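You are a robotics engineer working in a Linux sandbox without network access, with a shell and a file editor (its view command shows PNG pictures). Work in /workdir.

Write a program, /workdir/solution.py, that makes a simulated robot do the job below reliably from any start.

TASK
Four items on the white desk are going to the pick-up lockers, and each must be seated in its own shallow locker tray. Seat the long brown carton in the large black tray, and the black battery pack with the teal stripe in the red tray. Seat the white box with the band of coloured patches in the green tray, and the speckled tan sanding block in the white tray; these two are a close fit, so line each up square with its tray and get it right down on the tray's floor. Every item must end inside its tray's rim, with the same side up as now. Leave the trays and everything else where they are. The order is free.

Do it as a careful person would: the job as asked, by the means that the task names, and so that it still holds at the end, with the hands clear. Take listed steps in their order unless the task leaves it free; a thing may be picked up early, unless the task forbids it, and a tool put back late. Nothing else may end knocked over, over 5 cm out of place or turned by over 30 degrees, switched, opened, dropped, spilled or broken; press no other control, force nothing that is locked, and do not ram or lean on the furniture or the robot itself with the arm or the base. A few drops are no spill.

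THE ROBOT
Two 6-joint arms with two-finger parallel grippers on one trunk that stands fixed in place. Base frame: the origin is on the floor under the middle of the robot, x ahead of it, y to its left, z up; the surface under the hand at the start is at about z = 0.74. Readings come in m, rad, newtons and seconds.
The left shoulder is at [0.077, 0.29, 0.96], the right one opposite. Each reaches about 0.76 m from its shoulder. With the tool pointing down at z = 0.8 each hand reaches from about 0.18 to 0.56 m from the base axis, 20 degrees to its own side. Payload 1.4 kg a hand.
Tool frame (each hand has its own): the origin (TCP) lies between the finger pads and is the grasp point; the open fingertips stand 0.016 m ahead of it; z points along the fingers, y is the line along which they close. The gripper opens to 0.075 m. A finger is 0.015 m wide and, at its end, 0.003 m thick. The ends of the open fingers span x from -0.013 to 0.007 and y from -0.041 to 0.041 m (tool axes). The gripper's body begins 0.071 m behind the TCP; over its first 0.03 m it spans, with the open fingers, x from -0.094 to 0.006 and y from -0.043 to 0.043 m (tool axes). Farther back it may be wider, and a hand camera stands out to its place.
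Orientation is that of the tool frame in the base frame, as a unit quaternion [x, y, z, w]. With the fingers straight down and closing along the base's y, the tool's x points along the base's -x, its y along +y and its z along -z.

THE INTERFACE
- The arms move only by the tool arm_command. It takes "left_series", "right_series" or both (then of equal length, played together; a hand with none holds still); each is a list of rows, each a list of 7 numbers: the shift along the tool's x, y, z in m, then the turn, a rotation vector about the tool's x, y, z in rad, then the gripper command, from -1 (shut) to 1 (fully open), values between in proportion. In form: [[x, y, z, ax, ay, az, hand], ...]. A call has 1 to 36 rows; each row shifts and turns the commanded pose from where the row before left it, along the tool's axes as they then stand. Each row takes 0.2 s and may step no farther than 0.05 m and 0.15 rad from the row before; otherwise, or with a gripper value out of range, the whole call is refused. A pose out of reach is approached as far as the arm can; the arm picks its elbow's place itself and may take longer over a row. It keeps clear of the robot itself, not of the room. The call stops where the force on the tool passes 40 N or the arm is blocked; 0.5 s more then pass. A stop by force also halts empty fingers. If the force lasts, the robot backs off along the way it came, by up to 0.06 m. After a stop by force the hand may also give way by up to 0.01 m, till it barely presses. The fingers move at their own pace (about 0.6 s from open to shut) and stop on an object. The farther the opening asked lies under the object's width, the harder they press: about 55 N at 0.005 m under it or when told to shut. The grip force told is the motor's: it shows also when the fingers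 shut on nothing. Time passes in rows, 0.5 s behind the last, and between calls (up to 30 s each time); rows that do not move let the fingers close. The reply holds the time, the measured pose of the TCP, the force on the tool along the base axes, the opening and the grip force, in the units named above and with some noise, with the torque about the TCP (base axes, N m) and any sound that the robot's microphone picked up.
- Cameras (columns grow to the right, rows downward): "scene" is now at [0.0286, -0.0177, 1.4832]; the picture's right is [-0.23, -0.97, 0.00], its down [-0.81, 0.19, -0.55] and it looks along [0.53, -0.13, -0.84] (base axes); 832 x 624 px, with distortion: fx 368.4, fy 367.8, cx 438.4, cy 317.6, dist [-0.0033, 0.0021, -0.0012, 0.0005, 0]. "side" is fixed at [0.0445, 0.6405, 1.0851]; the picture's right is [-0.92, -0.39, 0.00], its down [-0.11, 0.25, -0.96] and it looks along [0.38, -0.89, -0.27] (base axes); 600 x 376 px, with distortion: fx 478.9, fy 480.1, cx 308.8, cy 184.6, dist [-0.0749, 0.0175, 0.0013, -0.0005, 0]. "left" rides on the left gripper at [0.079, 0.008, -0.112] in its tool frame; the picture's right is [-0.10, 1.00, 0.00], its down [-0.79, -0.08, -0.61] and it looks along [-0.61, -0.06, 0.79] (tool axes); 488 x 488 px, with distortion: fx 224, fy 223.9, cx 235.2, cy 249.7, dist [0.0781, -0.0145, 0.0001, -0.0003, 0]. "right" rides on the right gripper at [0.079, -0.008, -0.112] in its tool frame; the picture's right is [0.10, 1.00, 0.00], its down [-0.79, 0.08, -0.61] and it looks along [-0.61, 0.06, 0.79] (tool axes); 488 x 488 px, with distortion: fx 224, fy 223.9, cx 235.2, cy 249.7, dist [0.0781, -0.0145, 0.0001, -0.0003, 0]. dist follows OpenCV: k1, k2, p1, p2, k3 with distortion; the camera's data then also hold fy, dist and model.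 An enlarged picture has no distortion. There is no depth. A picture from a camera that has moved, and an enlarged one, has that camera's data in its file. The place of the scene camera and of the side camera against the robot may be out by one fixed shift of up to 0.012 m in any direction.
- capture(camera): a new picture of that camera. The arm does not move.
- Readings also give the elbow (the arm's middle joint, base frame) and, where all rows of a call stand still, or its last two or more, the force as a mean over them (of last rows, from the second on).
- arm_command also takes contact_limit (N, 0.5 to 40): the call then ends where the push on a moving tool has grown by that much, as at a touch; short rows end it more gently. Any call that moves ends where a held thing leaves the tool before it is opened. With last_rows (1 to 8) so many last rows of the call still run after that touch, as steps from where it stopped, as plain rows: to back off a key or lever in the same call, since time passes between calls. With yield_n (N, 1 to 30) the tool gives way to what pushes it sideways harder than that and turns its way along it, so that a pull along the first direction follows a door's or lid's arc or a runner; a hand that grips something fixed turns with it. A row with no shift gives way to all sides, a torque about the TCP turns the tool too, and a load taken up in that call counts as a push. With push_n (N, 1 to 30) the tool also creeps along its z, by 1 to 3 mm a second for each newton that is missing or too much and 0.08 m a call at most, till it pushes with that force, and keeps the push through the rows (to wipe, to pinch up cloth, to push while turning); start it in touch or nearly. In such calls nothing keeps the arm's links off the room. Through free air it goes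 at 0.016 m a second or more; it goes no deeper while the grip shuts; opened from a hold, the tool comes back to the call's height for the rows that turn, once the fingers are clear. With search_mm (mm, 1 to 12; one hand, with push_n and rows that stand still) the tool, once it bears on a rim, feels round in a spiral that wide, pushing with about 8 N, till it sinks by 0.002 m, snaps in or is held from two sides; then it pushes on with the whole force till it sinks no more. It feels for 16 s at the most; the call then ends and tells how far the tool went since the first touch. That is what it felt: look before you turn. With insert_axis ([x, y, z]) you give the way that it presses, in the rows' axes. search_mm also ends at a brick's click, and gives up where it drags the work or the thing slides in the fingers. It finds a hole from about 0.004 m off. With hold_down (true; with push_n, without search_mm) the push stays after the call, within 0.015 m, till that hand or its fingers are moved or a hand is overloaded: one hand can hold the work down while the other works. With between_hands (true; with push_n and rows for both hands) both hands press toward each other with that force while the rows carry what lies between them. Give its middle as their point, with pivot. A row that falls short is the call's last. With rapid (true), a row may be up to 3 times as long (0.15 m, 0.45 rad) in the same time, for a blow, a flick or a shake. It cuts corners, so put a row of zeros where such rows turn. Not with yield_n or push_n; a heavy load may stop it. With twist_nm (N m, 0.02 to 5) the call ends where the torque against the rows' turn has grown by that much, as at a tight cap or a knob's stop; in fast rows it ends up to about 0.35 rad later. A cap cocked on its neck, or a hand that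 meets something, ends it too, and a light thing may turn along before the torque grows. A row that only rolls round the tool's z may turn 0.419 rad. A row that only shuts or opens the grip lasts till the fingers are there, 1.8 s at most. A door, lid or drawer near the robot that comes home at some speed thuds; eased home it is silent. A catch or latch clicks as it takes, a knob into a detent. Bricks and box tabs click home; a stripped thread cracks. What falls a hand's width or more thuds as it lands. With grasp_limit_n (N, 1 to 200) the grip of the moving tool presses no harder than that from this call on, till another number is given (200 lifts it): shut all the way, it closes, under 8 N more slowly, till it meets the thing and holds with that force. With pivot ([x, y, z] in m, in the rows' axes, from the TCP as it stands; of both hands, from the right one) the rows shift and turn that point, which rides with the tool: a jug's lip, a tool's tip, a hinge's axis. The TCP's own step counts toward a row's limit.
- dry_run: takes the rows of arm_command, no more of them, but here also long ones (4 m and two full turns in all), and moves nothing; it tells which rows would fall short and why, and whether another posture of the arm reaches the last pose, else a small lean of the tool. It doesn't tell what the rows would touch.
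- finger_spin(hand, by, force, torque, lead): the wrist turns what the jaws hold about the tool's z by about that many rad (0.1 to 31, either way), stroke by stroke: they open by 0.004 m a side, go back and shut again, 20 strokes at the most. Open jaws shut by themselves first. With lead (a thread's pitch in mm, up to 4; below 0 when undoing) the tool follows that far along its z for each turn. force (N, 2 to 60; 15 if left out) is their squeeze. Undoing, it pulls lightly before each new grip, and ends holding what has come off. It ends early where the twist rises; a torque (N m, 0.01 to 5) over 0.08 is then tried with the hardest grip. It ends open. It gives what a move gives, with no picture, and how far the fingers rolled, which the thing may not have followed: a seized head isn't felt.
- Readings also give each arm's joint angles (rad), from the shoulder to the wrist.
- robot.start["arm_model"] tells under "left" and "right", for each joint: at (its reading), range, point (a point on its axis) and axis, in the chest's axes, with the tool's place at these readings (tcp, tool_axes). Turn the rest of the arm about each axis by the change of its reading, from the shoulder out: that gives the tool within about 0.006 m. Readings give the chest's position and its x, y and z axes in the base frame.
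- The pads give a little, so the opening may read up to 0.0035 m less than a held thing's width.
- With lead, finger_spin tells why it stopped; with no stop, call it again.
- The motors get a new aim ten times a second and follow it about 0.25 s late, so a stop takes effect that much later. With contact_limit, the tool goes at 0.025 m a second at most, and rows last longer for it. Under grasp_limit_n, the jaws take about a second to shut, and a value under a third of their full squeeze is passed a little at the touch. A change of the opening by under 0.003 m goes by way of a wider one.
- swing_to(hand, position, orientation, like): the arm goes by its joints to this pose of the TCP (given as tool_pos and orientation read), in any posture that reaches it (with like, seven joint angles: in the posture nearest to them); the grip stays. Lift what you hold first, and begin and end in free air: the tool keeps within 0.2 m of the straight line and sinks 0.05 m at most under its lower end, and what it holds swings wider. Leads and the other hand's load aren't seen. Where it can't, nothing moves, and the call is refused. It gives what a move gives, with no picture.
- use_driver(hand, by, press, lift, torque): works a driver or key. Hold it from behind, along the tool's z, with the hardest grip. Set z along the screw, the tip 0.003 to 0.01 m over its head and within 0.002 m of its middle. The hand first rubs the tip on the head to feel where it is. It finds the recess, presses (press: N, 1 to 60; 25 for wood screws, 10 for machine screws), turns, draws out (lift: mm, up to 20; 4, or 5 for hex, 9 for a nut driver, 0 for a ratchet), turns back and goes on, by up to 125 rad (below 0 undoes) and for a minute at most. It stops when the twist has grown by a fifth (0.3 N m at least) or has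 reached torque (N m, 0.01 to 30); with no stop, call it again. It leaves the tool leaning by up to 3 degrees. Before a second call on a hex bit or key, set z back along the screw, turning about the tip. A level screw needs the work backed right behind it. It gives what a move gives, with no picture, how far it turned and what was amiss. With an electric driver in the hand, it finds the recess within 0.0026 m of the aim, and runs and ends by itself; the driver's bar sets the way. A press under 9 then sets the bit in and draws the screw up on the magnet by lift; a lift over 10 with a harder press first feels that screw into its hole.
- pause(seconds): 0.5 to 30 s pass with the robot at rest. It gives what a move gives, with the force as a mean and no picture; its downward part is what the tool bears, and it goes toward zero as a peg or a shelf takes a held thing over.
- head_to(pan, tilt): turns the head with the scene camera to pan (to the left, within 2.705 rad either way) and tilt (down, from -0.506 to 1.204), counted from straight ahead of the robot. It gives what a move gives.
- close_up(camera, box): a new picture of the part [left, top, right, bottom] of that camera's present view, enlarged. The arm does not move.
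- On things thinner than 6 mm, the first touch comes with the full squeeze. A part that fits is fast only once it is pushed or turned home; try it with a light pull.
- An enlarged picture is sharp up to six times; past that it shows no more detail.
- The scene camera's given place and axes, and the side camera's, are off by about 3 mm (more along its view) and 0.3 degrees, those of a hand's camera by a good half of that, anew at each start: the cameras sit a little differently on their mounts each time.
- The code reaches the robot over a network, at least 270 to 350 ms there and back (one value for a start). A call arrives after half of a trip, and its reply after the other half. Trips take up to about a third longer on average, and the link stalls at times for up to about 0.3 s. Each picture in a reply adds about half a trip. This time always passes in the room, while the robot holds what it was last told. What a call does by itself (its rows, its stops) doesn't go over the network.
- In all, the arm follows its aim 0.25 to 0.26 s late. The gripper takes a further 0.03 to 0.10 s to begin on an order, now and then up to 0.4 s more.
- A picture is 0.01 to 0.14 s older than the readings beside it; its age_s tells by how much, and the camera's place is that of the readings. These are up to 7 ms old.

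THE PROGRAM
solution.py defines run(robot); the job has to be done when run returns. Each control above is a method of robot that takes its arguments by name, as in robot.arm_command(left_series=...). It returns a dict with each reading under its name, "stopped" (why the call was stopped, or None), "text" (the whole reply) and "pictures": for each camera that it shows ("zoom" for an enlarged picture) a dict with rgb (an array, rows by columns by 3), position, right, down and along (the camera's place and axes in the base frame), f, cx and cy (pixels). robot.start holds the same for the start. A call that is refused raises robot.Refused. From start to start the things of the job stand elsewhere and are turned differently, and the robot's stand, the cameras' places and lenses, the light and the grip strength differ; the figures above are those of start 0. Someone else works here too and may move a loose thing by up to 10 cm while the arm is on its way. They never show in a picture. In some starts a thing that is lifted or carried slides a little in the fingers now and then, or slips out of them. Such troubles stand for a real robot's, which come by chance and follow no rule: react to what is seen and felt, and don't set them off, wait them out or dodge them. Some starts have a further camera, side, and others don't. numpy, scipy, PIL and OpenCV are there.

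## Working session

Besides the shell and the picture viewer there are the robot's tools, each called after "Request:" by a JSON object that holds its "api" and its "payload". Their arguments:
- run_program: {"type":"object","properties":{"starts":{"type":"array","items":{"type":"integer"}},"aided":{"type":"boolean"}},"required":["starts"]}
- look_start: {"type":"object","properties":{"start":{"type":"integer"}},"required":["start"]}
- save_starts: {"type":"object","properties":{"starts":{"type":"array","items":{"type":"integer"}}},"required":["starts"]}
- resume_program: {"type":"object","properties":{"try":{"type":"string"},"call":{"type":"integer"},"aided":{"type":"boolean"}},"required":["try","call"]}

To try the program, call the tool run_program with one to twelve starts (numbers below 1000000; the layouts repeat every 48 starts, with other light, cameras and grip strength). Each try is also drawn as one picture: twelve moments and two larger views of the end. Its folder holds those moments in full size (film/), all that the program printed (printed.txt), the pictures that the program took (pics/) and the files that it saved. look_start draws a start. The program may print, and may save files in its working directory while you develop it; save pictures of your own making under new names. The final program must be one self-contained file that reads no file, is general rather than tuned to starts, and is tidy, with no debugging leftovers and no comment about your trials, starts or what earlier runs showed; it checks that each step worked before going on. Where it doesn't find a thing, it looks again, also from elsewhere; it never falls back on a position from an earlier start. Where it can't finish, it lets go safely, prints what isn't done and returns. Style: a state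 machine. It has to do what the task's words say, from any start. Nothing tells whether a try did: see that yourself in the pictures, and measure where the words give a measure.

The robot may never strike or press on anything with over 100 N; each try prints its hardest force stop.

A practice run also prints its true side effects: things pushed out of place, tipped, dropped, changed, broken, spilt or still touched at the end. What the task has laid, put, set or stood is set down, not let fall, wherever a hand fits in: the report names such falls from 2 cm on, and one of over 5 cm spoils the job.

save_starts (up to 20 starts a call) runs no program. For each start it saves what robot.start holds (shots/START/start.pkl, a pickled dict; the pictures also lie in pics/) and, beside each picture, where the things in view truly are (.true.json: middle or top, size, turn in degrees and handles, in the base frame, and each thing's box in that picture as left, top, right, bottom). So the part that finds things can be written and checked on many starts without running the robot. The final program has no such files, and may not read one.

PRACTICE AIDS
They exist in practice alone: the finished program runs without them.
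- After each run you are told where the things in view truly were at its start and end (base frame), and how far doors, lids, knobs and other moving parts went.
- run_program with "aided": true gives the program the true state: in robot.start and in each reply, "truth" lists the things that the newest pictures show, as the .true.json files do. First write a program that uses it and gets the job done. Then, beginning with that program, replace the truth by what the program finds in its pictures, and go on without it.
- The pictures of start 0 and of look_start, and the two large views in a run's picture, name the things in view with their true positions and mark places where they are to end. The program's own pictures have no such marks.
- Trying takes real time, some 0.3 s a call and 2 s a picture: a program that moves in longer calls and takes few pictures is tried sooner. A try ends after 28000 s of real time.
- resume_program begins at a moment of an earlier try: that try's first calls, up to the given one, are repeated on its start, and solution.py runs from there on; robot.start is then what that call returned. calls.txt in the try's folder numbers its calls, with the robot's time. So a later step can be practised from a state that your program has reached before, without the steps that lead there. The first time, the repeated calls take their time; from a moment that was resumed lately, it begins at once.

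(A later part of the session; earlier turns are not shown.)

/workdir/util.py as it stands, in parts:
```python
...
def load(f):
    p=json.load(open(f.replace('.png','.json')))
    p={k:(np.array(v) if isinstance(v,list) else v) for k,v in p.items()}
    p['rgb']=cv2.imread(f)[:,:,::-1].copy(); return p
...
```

```bash
cd /workdir; head -8 runs/004_start3/printed.txt | cut -c1-200; python3 -c "
import cv2,numpy as np,glob
a=cv2.imread('shots/3/pics/000_side.png'); f=sorted(glob.glob('runs/004_start3/pics/*_scene.png')); b=cv2.imread(f[1])
fl=sorted(glob.glob('runs/004_start3/film/*')); c=cv2.imread(fl[-1]); print(c.shape,len(fl))
c=cv2.resize(c,(600,int(c.shape[0]*600/c.shape[1])))
l=np.vstack([a,c]); l=cv2.resize(l,(int(600*624/l.shape[0]),624))
cv2.imwrite('v/a.png',np.hstack([l,b]))
"
```

```text
go left [0.24  0.275 1.05 ] err mm [ 0.5  0.5 -4.1] deg [0.1072 0.4103 0.3066] None [-0.5, -0.3, -4.6] [0.136, -0.257, 0.0, 1.766, 1.499, 1.571, 0.002]
go right [ 0.19 -0.42  1.03] err mm [ 2.1 -2.4 -0.1] deg [ 0.0293 -0.2544  0.2686] None [2.5, -3.4, 2.6] [-0.74, -0.168, 0.0, 1.778, 1.527, 1.567, -0.047]
go right [ 0.2  -0.33  1.03] err mm [ -6.8 -73.2  -2. ] deg [  0.2052  -0.2534 -22.6602] None [0.5, -1.1, 0.9] [-0.651, -0.209, 0.0, 1.82, 1.531, 1.566, -0.047]
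go right [ 0.24  -0.275  1.05 ] err mm [-3.5  1.5 -1.3] deg [0.1797 0.7666 0.183 ] None [-1.8, -1.9, -1.3] [0.143, -0.262, 0.0, 1.761, 1.515, 1.566, 0.002]
go left [0.4  0.08 0.92] err mm [1.5 0.3 7.1] deg [ 0.1146 -0.573  -0.3438] None [-8.3, 4.5, -2.4] [0.52, 0.698, 0.0, 1.091, 1.344, 1.576, 0.515]
go left [0.48 0.07 0.85] err mm [-4.7 -2.3 -4.1] deg [0.4584 0.4584 0.4584] None [-6.8, 3.8, -1.0] [0.469, 1.216, 0.0, 0.457, 1.48, 1.574, 0.475]
go left [0.48 0.07 0.85] err mm [ 3.9 -1.6  1.4] deg [-0.8418 -1.0382 -0.8465] None [-8.0, 3.0, -3.4] [0.417, 1.011, 0.0, 0.833, 1.276, 1.566, 1.101]
go left [0.48 0.07 0.85] err mm [ -5.9   5.5 -11.9] deg [ 1.1458  1.9062 35.4045] None [3.7, -2.8, -2.7] [0.473, 1.318, 0.0, 0.291, 1.569, 1.56, 0.218]
(400, 640, 3) 12
```

View /workdir/v/a.png

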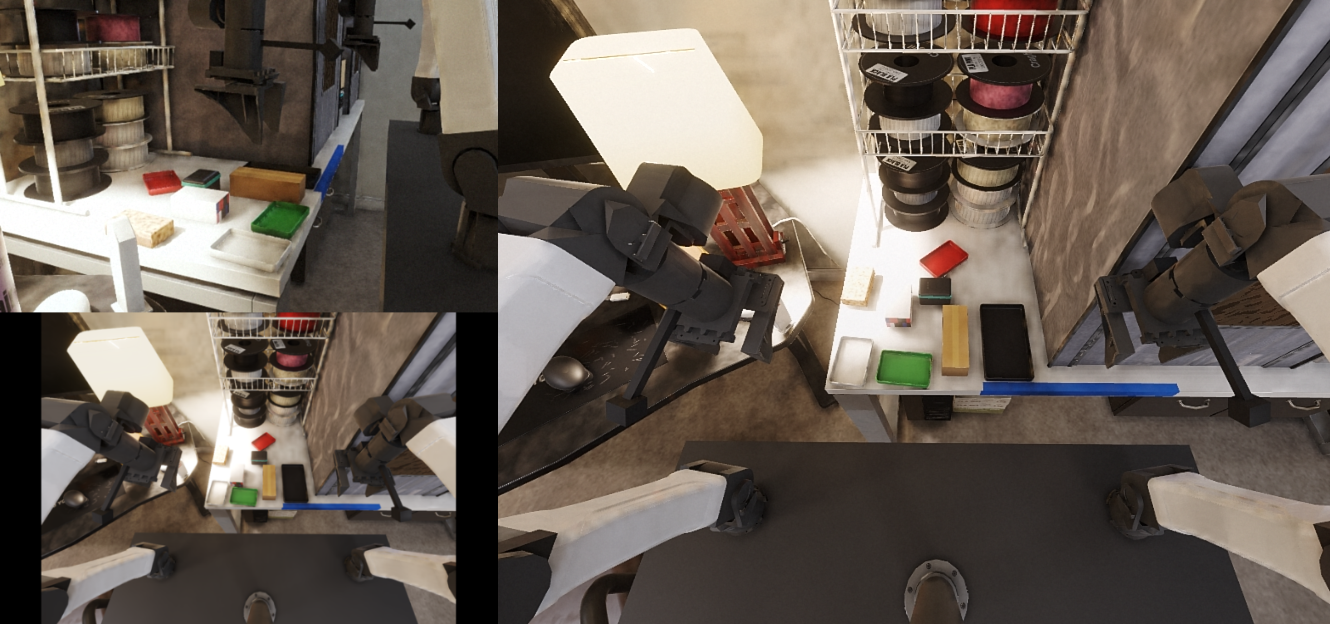

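```bash
cd /workdir; python3 -c "
import cv2,numpy as np,pickle
L=pickle.load(open('runs/004_start7/log.pkl','rb'))
print([(l['tag'],l['pic']['rgb'].shape,l['pic']['f'],l['pic']['cx'],l['pic']['cy']) for l in L[:5]])
ims=[l['pic']['rgb'][:,:,::-1] for l in L if l['tag']=='left'][:6]
cv2.imwrite('v/a.png',np.vstack([np.hstack(ims[:3]),np.hstack(ims[3:])]))
cv2.imwrite('v/b.png',np.hstack([L[1]['pic']['rgb'][:,:,::-1],L[2]['pic']['rgb'][:,:,::-1]]))
"
```

```text
[('full', (624, 832, 3), 349.5, 438.4, 317.6), ('desk', (627, 832, 3), 951.9, 353.3, 307.8), ('deskL', (627, 832, 3), 1036.2, 524.2, 307.3), ('left', (488, 488, 3), 288.3, 233.8, 305.1), ('left', (488, 488, 3), 288.3, 233.8, 305.1)]
```

View /workdir/v/a.png

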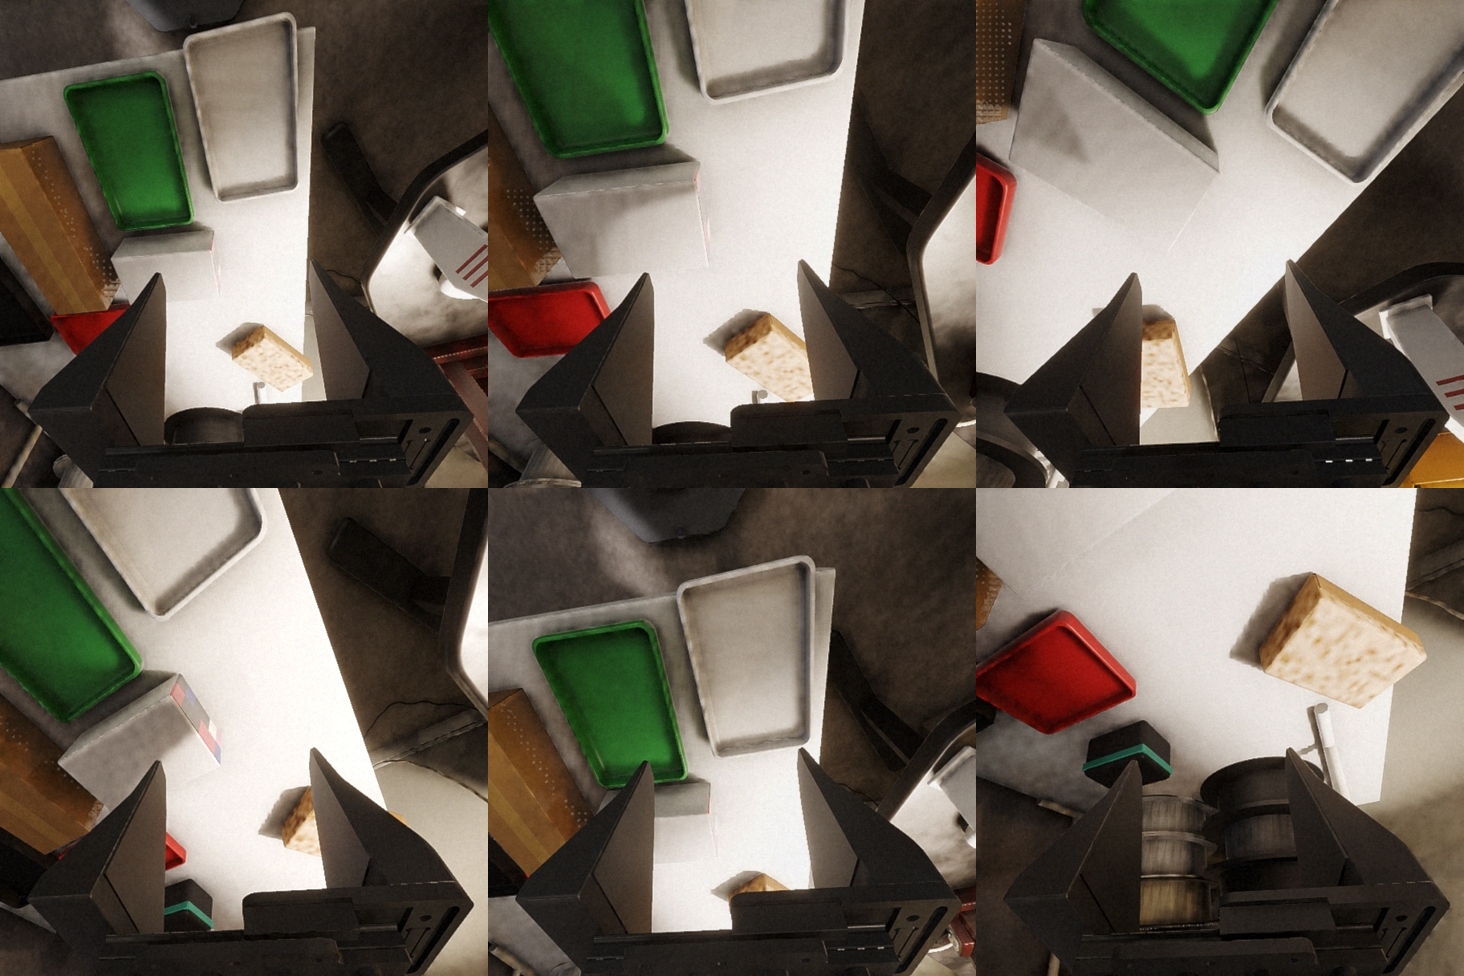

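View /workdir/v/b.png

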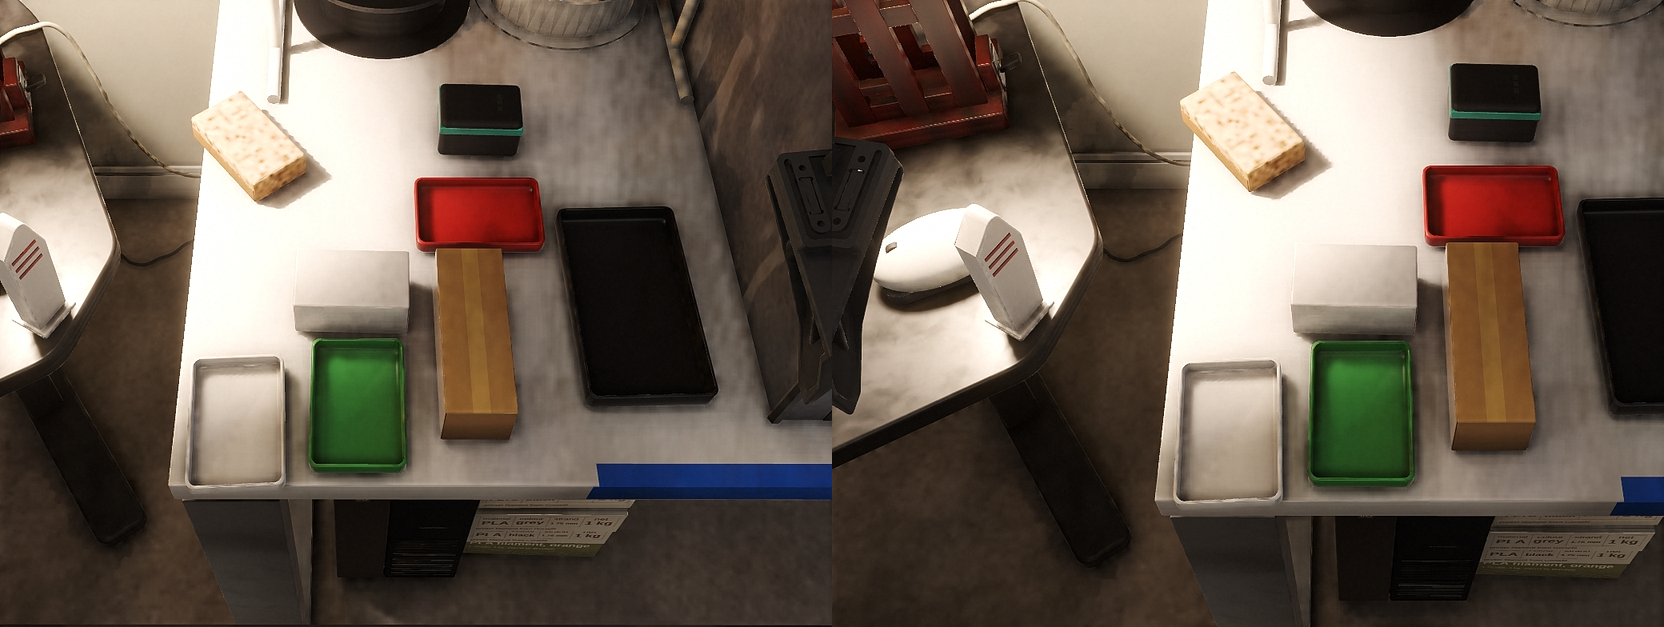

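```bash
mkdir -p /workdir/src; cd /workdir
cat > src/a_head.py <<'E'
"""Seat four items in their locker trays.

The head camera maps the desk.  A hand camera, matched against that map, tells where the hand
and the item in it truly are, and the arm is steered by it.  A state machine moves one item at
a time and ends only when a last survey shows every item seated.
"""
import itertools
from dataclasses import dataclass, replace

import cv2
import numpy as np
from scipy.spatial.transform import Rotation

DESK_Z = 0.74
TRAY_WALL = 0.003
TRAY_FLOOR = 0.004
UP = np.array([0.0, 0.0, 1.0])


@dataclass(frozen=True)
class Shape:
    """Length, width and height of a thing, and the radii of its upright and level edges."""
    size: tuple
    corner: float
    bevel: float
    hollow: bool = False


SHAPES = {
    "carton": Shape((0.160, 0.058, 0.052), 0.0005, 0.0005),
    "battery": Shape((0.080, 0.056, 0.050), 0.006, 0.004),
    "white box": Shape((0.100, 0.060, 0.045), 0.001, 0.001),
    "sanding block": Shape((0.110, 0.062, 0.030), 0.003, 0.002),
    "black tray": Shape((0.200, 0.110, 0.020), 0.008, 0.0007, True),
    "red tray": Shape((0.120, 0.080, 0.016), 0.008, 0.0007, True),
    "green tray": Shape((0.120, 0.080, 0.016), 0.008, 0.0007, True),
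    "white tray": Shape((0.120, 0.080, 0.016), 0.008, 0.0007, True),
}
TRAY_OF = {"carton": "black tray", "white box": "green tray",
           "sanding block": "white tray", "battery": "red tray"}


# ---------------------------------------------------------------- poses (4 x 4 matrices)

def rot(vector):
    return Rotation.from_rotvec(vector).as_matrix()


def rotvec(matrix):
    return Rotation.from_matrix(matrix).as_rotvec()


def pose(position=(0, 0, 0), axes=None):
    result = np.eye(4)
    result[:3, 3] = position
    if axes is not None:
        result[:3, :3] = axes
    return result


def flat_pose(x, y, yaw, z=DESK_Z):
    return pose((x, y, z), rot(UP * yaw))


def inverse(frame):
    axes = frame[:3, :3].T
    return pose(-axes @ frame[:3, 3], axes)


def apply(frame, points):
    return np.asarray(points) @ frame[:3, :3].T + frame[:3, 3]


def shifted(frame, shift):
    return pose(frame[:3, 3] + shift, frame[:3, :3])


def nudged(frame, step):
    """The frame shifted by step[:3] and turned about its origin by step[3:], in the outer axes."""
    return pose(frame[:3, 3] + step[:3], rot(step[3:]) @ frame[:3, :3])


def offset(frame, origin):
    """The step that nudges origin onto frame."""
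    return np.r_[frame[:3, 3] - origin[:3, 3], rotvec(frame[:3, :3] @ origin[:3, :3].T)]


def yaw_of(frame):
    return np.arctan2(frame[1, 0], frame[0, 0])


def tilt_of(frame):
    return np.arccos(np.clip(frame[2, 2], -1, 1))


def fold(angle):
    """The angle between two unsigned directions, from -90 to 90 degrees."""
    return (angle + np.pi / 2) % np.pi - np.pi / 2


def spread(shift, turn_degrees):
    """Standard deviations of a pose: three of its place and three of its turn."""
    return np.r_[np.broadcast_to(shift, 3), np.radians(np.broadcast_to(turn_degrees, 3))]


def unit(vectors):
    return vectors / np.maximum(np.linalg.norm(vectors, axis=-1, keepdims=True), 1e-12)

E
cat > src/b_vision.py <<'E'

# ---------------------------------------------------------------- pictures and edge models

class View:
    """An enlarged picture with its camera; the camera's x, y, z are right, down and along."""

    def __init__(self, picture):
        self.rgb = np.ascontiguousarray(picture["rgb"]).astype(np.float32)
        self.smooth = cv2.GaussianBlur(self.rgb, (0, 0), 0.8)
        self.focal = float(picture["f"])
        self.centre = np.array([picture["cx"], picture["cy"]], float)
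        axes = np.column_stack([picture["right"], picture["down"], picture["along"]])
        self.camera = pose(picture["position"], Rotation.from_matrix(axes).as_matrix())
        self.hidden = np.zeros(self.rgb.shape[:2], np.uint8)
        self._colours = {}

    def project(self, points, camera=None):
        camera = self.camera if camera is None else camera
        local = (np.asarray(points) - camera[:3, 3]) @ camera[:3, :3]
        return self.centre + self.focal * local[..., :2] / np.maximum(local[..., 2:], 1e-3)

    def shows(self, pixels, border=3):
        height, width = self.hidden.shape
        u, v = np.rint(pixels).astype(int).T
        inside = (u >= border) & (u < width - border) & (v >= border) & (v < height - border)
        return inside & (self.hidden[np.clip(v, 0, height - 1), np.clip(u, 0, width - 1)] == 0)

    def colour(self, name):
        """How much each pixel looks like the named thing, from 0 to 1."""
        if not self._colours:
            self._colours = colour_maps(cv2.GaussianBlur(self.rgb, (0, 0), 1.5))
        return self._colours[name]


def ramp(values, low, high):
    return np.clip((values - low) / (high - low), 0, 1).astype(np.float32)


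def colour_maps(rgb):
    """Colour likelihoods, with the light's own tint taken from the pale parts of the picture."""
    top, low = rgb.max(axis=2), rgb.min(axis=2)
    pale = (low > 70) & (top < 235) & (low > 0.7 * top)
    tint = np.median(rgb[pale] / rgb[pale].mean(axis=1, keepdims=True), axis=0) if pale.sum() > 200 else 1
    red, green, blue = np.moveaxis(rgb / tint, 2, 0)
    top = np.maximum(np.maximum(red, green), blue) + 8
    vivid = 1 - (np.minimum(np.minimum(red, green), blue) + 8) / top
    warmth = (red - blue) / top
    yellowish = ramp((green - blue) / (np.abs(red - blue) + 3), 0.15, 0.3) * ramp(red - green, -4, 2)
    plain = ramp(vivid, 0.3, 0.15)
    white = plain * ramp(top, 50, 80) * ramp(warmth, 0.22, 0.1)
    teal = ramp((np.minimum(green, blue * 1.25) - red) / top, 0.1, 0.25) * ramp((green - blue) / top, -0.1, 0)
    return {
        "carton": yellowish * ramp(warmth, 0.25, 0.4),
        "sanding block": yellowish * ramp(warmth, 0.02, 0.1) * ramp(top, 70, 110),
        "battery": np.maximum(ramp(top, 200, 140) * ramp(vivid, 0.45, 0.3), teal),
        "white box": white,
        "black tray": ramp(top, 85, 55) * ramp(vivid, 0.5, 0.35),
        "red tray": ramp((red - np.maximum(green, blue)) / top, 0.4, 0.55),
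        "green tray": ramp((green - np.maximum(red, blue)) / top, 0.15, 0.3),
        "white tray": white,
        "teal": teal,
    }


def sample(image, pixels):
    grid = np.asarray(pixels, np.float32).reshape(-1, pixels.shape[-2], 2)
    values = cv2.remap(image, grid, None, cv2.INTER_LINEAR, borderMode=cv2.BORDER_REPLICATE)
    return values.reshape(pixels.shape[:-1] + image.shape[2:])


class EdgeModel:
    """Short pieces of a thing's straight edges, about the middle of its underside."""
    PIECE = 0.007

    def __init__(self, shape):
        half, height = np.array(shape.size[:2]) / 2, shape.size[2]
        rows = []

        def add(middle, direction, reach, face_a, face_b, radius):
            count = max(1, round(2 * reach / self.PIECE))
            for k in range(count):
                point = middle + direction * reach * ((2 * k + 1) / count - 1)
                rows.append(np.r_[point, direction * reach / count, face_a, face_b, radius, len(sides)])
            sides.append(None)

        sides = []
        for axis, sign in itertools.product((0, 1), (-1, 1)):
            out, along = sign * np.eye(3)[axis], np.eye(3)[1 - axis]
            reach = half[1 - axis] - shape.corner - 0.001
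            add(out * half[axis] + UP * height, along, reach, UP, out, shape.bevel)
            add(out * half[axis], along, reach, -UP, out, shape.bevel)
            if shape.hollow:
                add(out * (half[axis] - TRAY_WALL) + UP * height, along, reach, UP, -out, shape.bevel)
        if not shape.hollow:
            for sx, sy in itertools.product((-1, 1), repeat=2):
                add(np.array([sx * half[0], sy * half[1], height / 2]), UP, height / 2 - shape.bevel - 0.001,
                    np.array([sx, 0, 0]), np.array([0, sy, 0]), shape.corner)
        self.point, self.half_piece, self.face_a, self.face_b, radius, side = np.split(
            np.array(rows), [3, 6, 9, 12, 13], axis=1)
        self.radius, self.side = radius, side[:, 0].astype(int)
        grid = np.array(list(itertools.product(np.linspace(-0.8, 0.8, 7), np.linspace(-0.75, 0.75, 5))))
        self.face = np.c_[grid * half, np.full(len(grid), height)]

    def seen_from(self, eye):
        """Which pieces face the eye, where their rounded edges appear, and how crisp they are."""
        sight = unit(eye - self.point)
        a = np.sum(sight * self.face_a, axis=1, keepdims=True)
        b = np.sum(sight * self.face_b, axis=1, keepdims=True)
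        crease = (a > 0) & (b > 0)
        normal = unit(np.where(crease, self.face_a + self.face_b, np.abs(b) * self.face_a + np.abs(a) * self.face_b))
        points = self.point + self.radius * (normal - self.face_a - self.face_b)
        crisp = np.where(crease, 1 / (1 + (self.radius / 0.002) ** 2), 1.0)
        return ((a > 0) | (b > 0))[:, 0], points, crisp[:, 0]


MODELS = {name: EdgeModel(shape) for name, shape in SHAPES.items()}


def solids(name):
    """The boxes (low corner, high corner) that make up a thing."""
    length, width, height = SHAPES[name].size
    x, y, w = length / 2, width / 2, TRAY_WALL
    if not SHAPES[name].hollow:
        return [((-x, -y, 0), (x, y, height))]
    return [((-x, -y, 0), (w - x, y, height)), ((x - w, -y, 0), (x, y, height)),
            ((-x, -y, 0), (x, w - y, height)), ((-x, y - w, 0), (x, y, height))]


def covered(points, eye, things):
    """Which points lie behind one of the things (name: pose), seen from the eye."""
    result = np.zeros(len(points), bool)
    for name, frame in things.items():
        local = inverse(frame)
        start, end = apply(local, points), apply(local, eye)
        way = np.where(np.abs(end - start) < 1e-9, 1e-9, end - start)
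        grow = 0.0 if SHAPES[name].hollow else 0.0008
        for low, high in solids(name):
            a, b = (np.array(low) - grow - start) / way, (np.array(high) + grow - start) / way
            near, far = np.minimum(a, b).max(axis=1), np.maximum(a, b).min(axis=1)
            result |= (near < far) & (far > 0) & (near < 1)
    return result


class Pieces:
    """The edge pieces of one thing that a view shows, and the picture's edges beside them."""

    def __init__(self, view, camera, name, frame, others):
        model = MODELS[name]
        keep, points, crisp = model.seen_from(apply(inverse(frame), camera[:3, 3]))
        world = apply(frame, points)
        ends = [view.project(apply(frame, points + s * model.half_piece), camera) for s in (-1, 1)]
        keep &= view.shows(ends[0]) & view.shows(ends[1]) & ((world - camera[:3, 3]) @ camera[:3, 2] > 0.02)
        keep &= np.linalg.norm(ends[1] - ends[0], axis=1) > 2
        keep &= ~covered(world, camera[:3, 3], {n: f for n, f in others.items() if n != name})
        self.points, self.crisp, self.side = points[keep], crisp[keep], model.side[keep]
        self.pixels = view.project(world[keep], camera)
        self.tangent = (ends[1] - ends[0])[keep] / 2
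        self.normal = unit(self.tangent) @ np.array([[0.0, 1.0], [-1.0, 0.0]])
        self.places = self.strength = None

    def __len__(self):
        return len(self.points)

    def search(self, view, reach):
        """Finds the edges within reach pixels across each piece: their places and strengths."""
        across = np.arange(-reach - 4, reach + 5, dtype=float)
        along = np.linspace(-1, 1, 7)
        grid = (self.pixels[:, None, None] + along[:, None, None] * self.tangent[:, None, None]
                + across[:, None] * self.normal[:, None, None])
        profile = sample(view.smooth, grid).mean(axis=1)
        slope = (profile[:, 2:] - profile[:, :-2]) / 2
        size = np.sqrt(np.mean(slope ** 2, axis=2))
        sharp = np.sqrt(np.mean((slope[:, 3:-3] - (slope[:, :-6] + slope[:, 6:]) / 2) ** 2, axis=2))
        before, here, after = size[:, 2:-4], size[:, 3:-3], size[:, 4:-2]
        contrast = np.minimum(here, sharp) * ((here > before) & (here >= after))
        strength = contrast ** 2 / (contrast ** 2 + 1.0) * (0.55 + 0.45 * contrast / (contrast + 8))
        places = across[4:-4] + np.clip((after - before) / (2 * (2 * here - before - after) + 1e-6), -0.5, 0.5)
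        best = np.argsort(-strength, axis=1)[:, :8]
        self.places = np.take_along_axis(places, best, 1)
        self.strength = np.take_along_axis(strength, best, 1)

    def misses(self, pixels):
        return self.places - np.sum((pixels - self.pixels) * self.normal, axis=1)[:, None]


@dataclass
class Guess:
    """A pose to be refined, with the pose expected beforehand and its spread."""
    pose: np.ndarray
    spread: np.ndarray
    prior: np.ndarray = None

    def __post_init__(self):
        if self.prior is None:
            self.prior = self.pose


FIXED = spread(1e-6, 1e-4)


def fit_edges(view, camera, guesses, occluders, widths):
    """Refines the camera's and the things' guesses together, in place, until their edges lie on
    those of the picture.  widths: the blur (pixels) allowed in each round.  Returns the spreads left."""
    unknowns = [camera] + list(guesses.values())
    stiffness = np.concatenate([1 / guess.spread ** 2 for guess in unknowns])
    for width in widths:
        things = {**occluders, **{name: guess.pose for name, guess in guesses.items()}}
        found = [Pieces(view, camera.pose, name, guess.pose, things) for name, guess in guesses.items()]
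        for pieces in filter(len, found):
            pieces.search(view, int(2.5 * width + 2))
        for _ in range(4):
            matrix = np.diag(stiffness)
            pull = stiffness * np.concatenate([offset(guess.prior, guess.pose) for guess in unknowns])
            for index, (pieces, guess) in enumerate(zip(found, unknowns[1:]), 1):
                if not len(pieces):
                    continue
                world = apply(guess.pose, pieces.points)
                local = apply(inverse(camera.pose), world)
                misses = pieces.misses(view.project(world, camera.pose))
                odds = pieces.strength ** 2 * np.exp(-0.5 * (misses / width) ** 2)
                total = odds.sum(axis=1) + 1e-12
                miss = (odds * misses).sum(axis=1) / total
                weight = pieces.crisp * total / (total + 0.08) / (width ** 2 + 0.5)
                depth = local[:, 2:]
                slope = np.c_[pieces.normal, -np.sum(pieces.normal * local[:, :2] / depth, axis=1)]
                slope = slope * view.focal / depth @ camera.pose[:3, :3].T
                rows = np.c_[-slope, -np.cross(world - camera.pose[:3, 3], slope),
                             slope, np.cross(world - guess.pose[:3, 3], slope)]
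                slots = np.r_[0:6, 6 * index:6 * index + 6]
                matrix[np.ix_(slots, slots)] += rows.T @ (rows * weight[:, None])
                pull[slots] += rows.T @ (weight * miss)
            for guess, step in zip(unknowns, np.linalg.solve(matrix, pull).reshape(-1, 6)):
                guess.pose = nudged(guess.pose, step)
    return np.sqrt(np.diag(np.linalg.inv(matrix))).reshape(-1, 6)


@dataclass
class Match:
    """How well a thing fits a picture: the shares of its edges and of its colour that are found."""
    edges: float
    colour: float
    count: float


def match(view, camera, name, frame, others, width=1.3):
    pieces = Pieces(view, camera, name, frame, others)
    if len(pieces) < 4:
        return Match(0.0, 0.0, 0.0)
    pieces.search(view, 4)
    found = (pieces.strength * np.exp(-0.5 * (pieces.places / width) ** 2)).max(axis=1)
    face = MODELS[name].face - UP * SHAPES[name].hollow * (SHAPES[name].size[2] - TRAY_FLOOR)
    world = np.vstack([apply(frame, face)])
    pixels = view.project(world, camera)
    free = view.shows(pixels) & ~covered(world, camera[:3, 3], {n: f for n, f in others.items() if n != name})
    colour = sample(view.colour(name), pixels[free]).mean() if free.sum() > 2 else 1.0
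    return Match(float(np.average(found, weights=pieces.crisp)), float(colour), float(pieces.crisp.sum()))

E
cat > src/c_survey.py <<'E'

# ---------------------------------------------------------------- finding things from the head camera

class TopView:
    """A level square of the room, seen from above and turned by any angle."""
    MIDDLE = np.array([0.52, -0.05])
    CELL = 0.002
    SIZE = 400

    def __init__(self, view, z):
        ticks = (np.arange(self.SIZE) - self.SIZE / 2) * self.CELL
        x, y = np.meshgrid(ticks + self.MIDDLE[0], ticks + self.MIDDLE[1])
        self.pixels = view.project(np.stack([x, y, np.full_like(x, z)], axis=-1))
        self.rgb = sample(cv2.GaussianBlur(view.rgb, (0, 0), 1.0), self.pixels)

    def turned(self, image, yaw):
        half = self.SIZE / 2
        matrix = cv2.getRotationMatrix2D((half, half), np.degrees(yaw), 1.0)
        return cv2.warpAffine(image, matrix, (self.SIZE, self.SIZE), borderMode=cv2.BORDER_REPLICATE)

    def place(self, column, row, yaw):
        cells = np.array([column - self.SIZE / 2, row - self.SIZE / 2, 0])
        return self.MIDDLE + (rot(UP * yaw) @ cells)[:2] * self.CELL


def rectangle_candidates(view, name, z, count):
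    """Poses at which the outline and colour of the thing's top best match the picture."""
    shape = SHAPES[name]
    top = TopView(view, z + shape.size[2])
    colour = sample(view.colour(name), top.pixels)
    a, b = (int(round(side / 2 / top.CELL)) for side in shape.size[:2])
    kernel = np.array([[0.25, -0.25, -0.5, 0, 0.5, 0.25, -0.25]], np.float32)
    ranked = []
    for yaw in np.radians(np.arange(-90, 90, 4.0)):
        image = top.turned(top.rgb, yaw)
        sides = []
        for axis, (reach, half) in enumerate(((a, b), (b, a))):
            lengthwise = (lambda n: (1, n)) if axis == 0 else (lambda n: (n, 1))
            slope = cv2.filter2D(cv2.blur(image, lengthwise(5)), -1, kernel if axis == 0 else kernel.T)
            size = cv2.transform(np.abs(slope), np.full((1, 3), 1 / 3))
            line = cv2.blur(size / (size + 6), lengthwise(2 * half - 3))
            sides += [np.roll(line, reach, 1 - axis), np.roll(line, -reach, 1 - axis)]
        fill = cv2.blur(top.turned(colour, yaw), (2 * a - 3, 2 * b - 3))
        score = (sum(sides) + np.minimum.reduce(sides)) * (0.2 + 0.8 * fill) * (fill > 0.15)
        for _ in range(3):
            _, best, _, (column, row) = cv2.minMaxLoc(score)
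            ranked.append((best, *top.place(column, row, yaw), yaw))
            cv2.circle(score, (column, row), 8, 0, -1)
    chosen = []
    for _, x, y, yaw in sorted(ranked, reverse=True):
        if all(np.hypot(x - cx, y - cy) > 0.01 or abs(fold(yaw - cyaw)) > 0.2 for cx, cy, cyaw in chosen):
            chosen.append((x, y, yaw))
    return [flat_pose(*candidate, z) for candidate in chosen[:count]]

E
cat > dev.py <<'E'
import glob, pickle, time, json, os
for f in sorted(glob.glob('/workdir/src/[a-y]_*.py')): exec(compile(open(f).read(),f,'exec'))
np.set_printoptions(precision=4,suppress=True,linewidth=200)
NAMES={'small carton':'carton','battery pack':'battery','box of colour swatches':'white box','sanding block':'sanding block','scrap tray':'black tray','reject tray':'red tray','pass tray':'green tray','bearing tray':'white tray'}
def truth_poses(tr,T=None):
    T={} if T is None else T
    for t in tr or []:
        if t['name'] in NAMES and 'centre' in t:
            n=NAMES[t['name']]; T[n]=flat_pose(*t['centre'][:2],np.radians(t['yaw']+(90 if n=='battery' else 0)),t['centre'][2]-SHAPES[n].size[2]/2 if t['foot_top_z'][0]>0.7415 else 0.74)
    return T
def draw(view,camera,things,scale=1,col=(0,255,255),img=None):
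    im=cv2.resize(view.rgb[:,:,::-1].astype('uint8'),None,fx=scale,fy=scale,interpolation=cv2.INTER_CUBIC) if img is None else img
    if img is None and view.hidden.any():
        cs,_=cv2.findContours(cv2.resize(view.hidden,None,fx=scale,fy=scale,interpolation=0),cv2.RETR_LIST,cv2.CHAIN_APPROX_SIMPLE); cv2.drawContours(im,cs,-1,(255,100,0),1)
    for n,f in things.items():
        P=Pieces(view,camera,n,f,things)
        for p,t in zip(P.pixels,P.tangent):
            a,b=[tuple(np.rint(((p+s*t*0.4+0.5)*scale-0.5)*16).astype(int).tolist()) for s in(-1,1)]
            cv2.line(im,a,b,col,1,cv2.LINE_AA,4)
    return im
def tile(ims,cols):
    h=max(i.shape[0] for i in ims); w=max(i.shape[1] for i in ims)
    ims=[np.pad(i,((0,h-i.shape[0]),(0,w-i.shape[1]),(0,0))) for i in ims]
    while len(ims)%cols: ims.append(ims[0]*0)
    return np.vstack([np.hstack(ims[i:i+cols]) for i in range(0,len(ims),cols)])
def perr(a,b):
    return np.r_[(a[:3,3]-b[:3,3])*1000,np.degrees(fold(yaw_of(a)-yaw_of(b)))].round(1)
E
cat > t1.py <<'E'
from dev import *
for s in (0,3,5,7,10,13):
    L=pickle.load(open(f'runs/004_start{s}/log.pkl','rb')); T={}
    for l in L[:3]: truth_poses(l['truth'],T)
    v=View(L[1]['pic']); print('start',s); t0=time.time()
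    for n in SHAPES:
        out=[]
        for c in rectangle_candidates(v,n,DESK_Z,5):
            g=Guess(c,spread((.02,.02,1e-6),(1e-4,1e-4,10)))
            fit_edges(v,Guess(v.camera,FIXED),{n:g},{},(3,1.5,1))
            m=match(v,v.camera,n,g.pose,{}); e=perr(g.pose,T[n])
            out.append((m,e))
        print('  ',n.ljust(14),out[0][1],' | '.join(f"{m.edges:.2f} {m.colour:.2f} {'*' if np.abs(e-0).max()<14 else ' '}" for m,e in out))
    print(time.time()-t0)
E
python3 t1.py
```

```text
start 0
   carton         [-7.  -3.3  0.   0.2] 0.77 1.00 * | 0.38 0.97 * | 0.56 1.00   | 0.27 0.91 * | 0.21 0.80  
   battery        [-5.3 -2.6 -0.  -0.2] 0.78 1.00 * | 0.78 1.00 * | 0.78 1.00 * | 0.33 1.00   | 0.25 0.90  
   white box      [-166.9   89.2    0.     1.1] 0.48 1.00   | 0.49 1.00   | 0.46 0.81   | 0.39 1.00   | 0.36 1.00  
   sanding block  [ -65.7 -213.6   -0.    10.4] 0.55 0.96   | 0.53 1.00   | 0.22 0.63   | 0.54 0.60   | 0.38 0.54  
   black tray     [-17.9  -6.5  -0.   -0.5] 0.44 1.00   | 0.44 1.00 * | 0.29 1.00   | 0.53 1.00   | 0.31 1.00  Traceback (most recent call last):
  File "/workdir/t1.py", line 11, in <module>
    m=match(v,v.camera,n,g.pose,{}); e=perr(g.pose,T[n])
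                                                   ~^^^
KeyError: 'red tray'
```

```bash
cd /workdir; cat >> dev.py <<'E'
def shot_truth(s):
    T={}
    for f in glob.glob(f'/workdir/shots/{s}/pics/*.true.json'):
        tr=json.load(open(f))['things']; truth_poses(tr,T)
        for t in tr:
            if 'top' in t and t['name'] in NAMES and NAMES[t['name']] not in T: T[NAMES[t['name']]]=flat_pose(*t['top'][:2],np.radians(t['yaw']))
    return T
E
cat > t2.py <<'E'
from dev import *
ims=[]
for s in (0,10):
    L=pickle.load(open(f'runs/004_start{s}/log.pkl','rb'))
    v=View(L[1]['pic']); T=shot_truth(s)
    ims.append(draw(v,v.camera,T))
    a=np.dstack([v.colour('white box'),v.colour('sanding block'),v.colour('carton')])
    ims.append((a*255).astype('uint8'))
cv2.imwrite('v/a.png',tile(ims,2))
E
python3 t2.py
```

```text
(no output)
```

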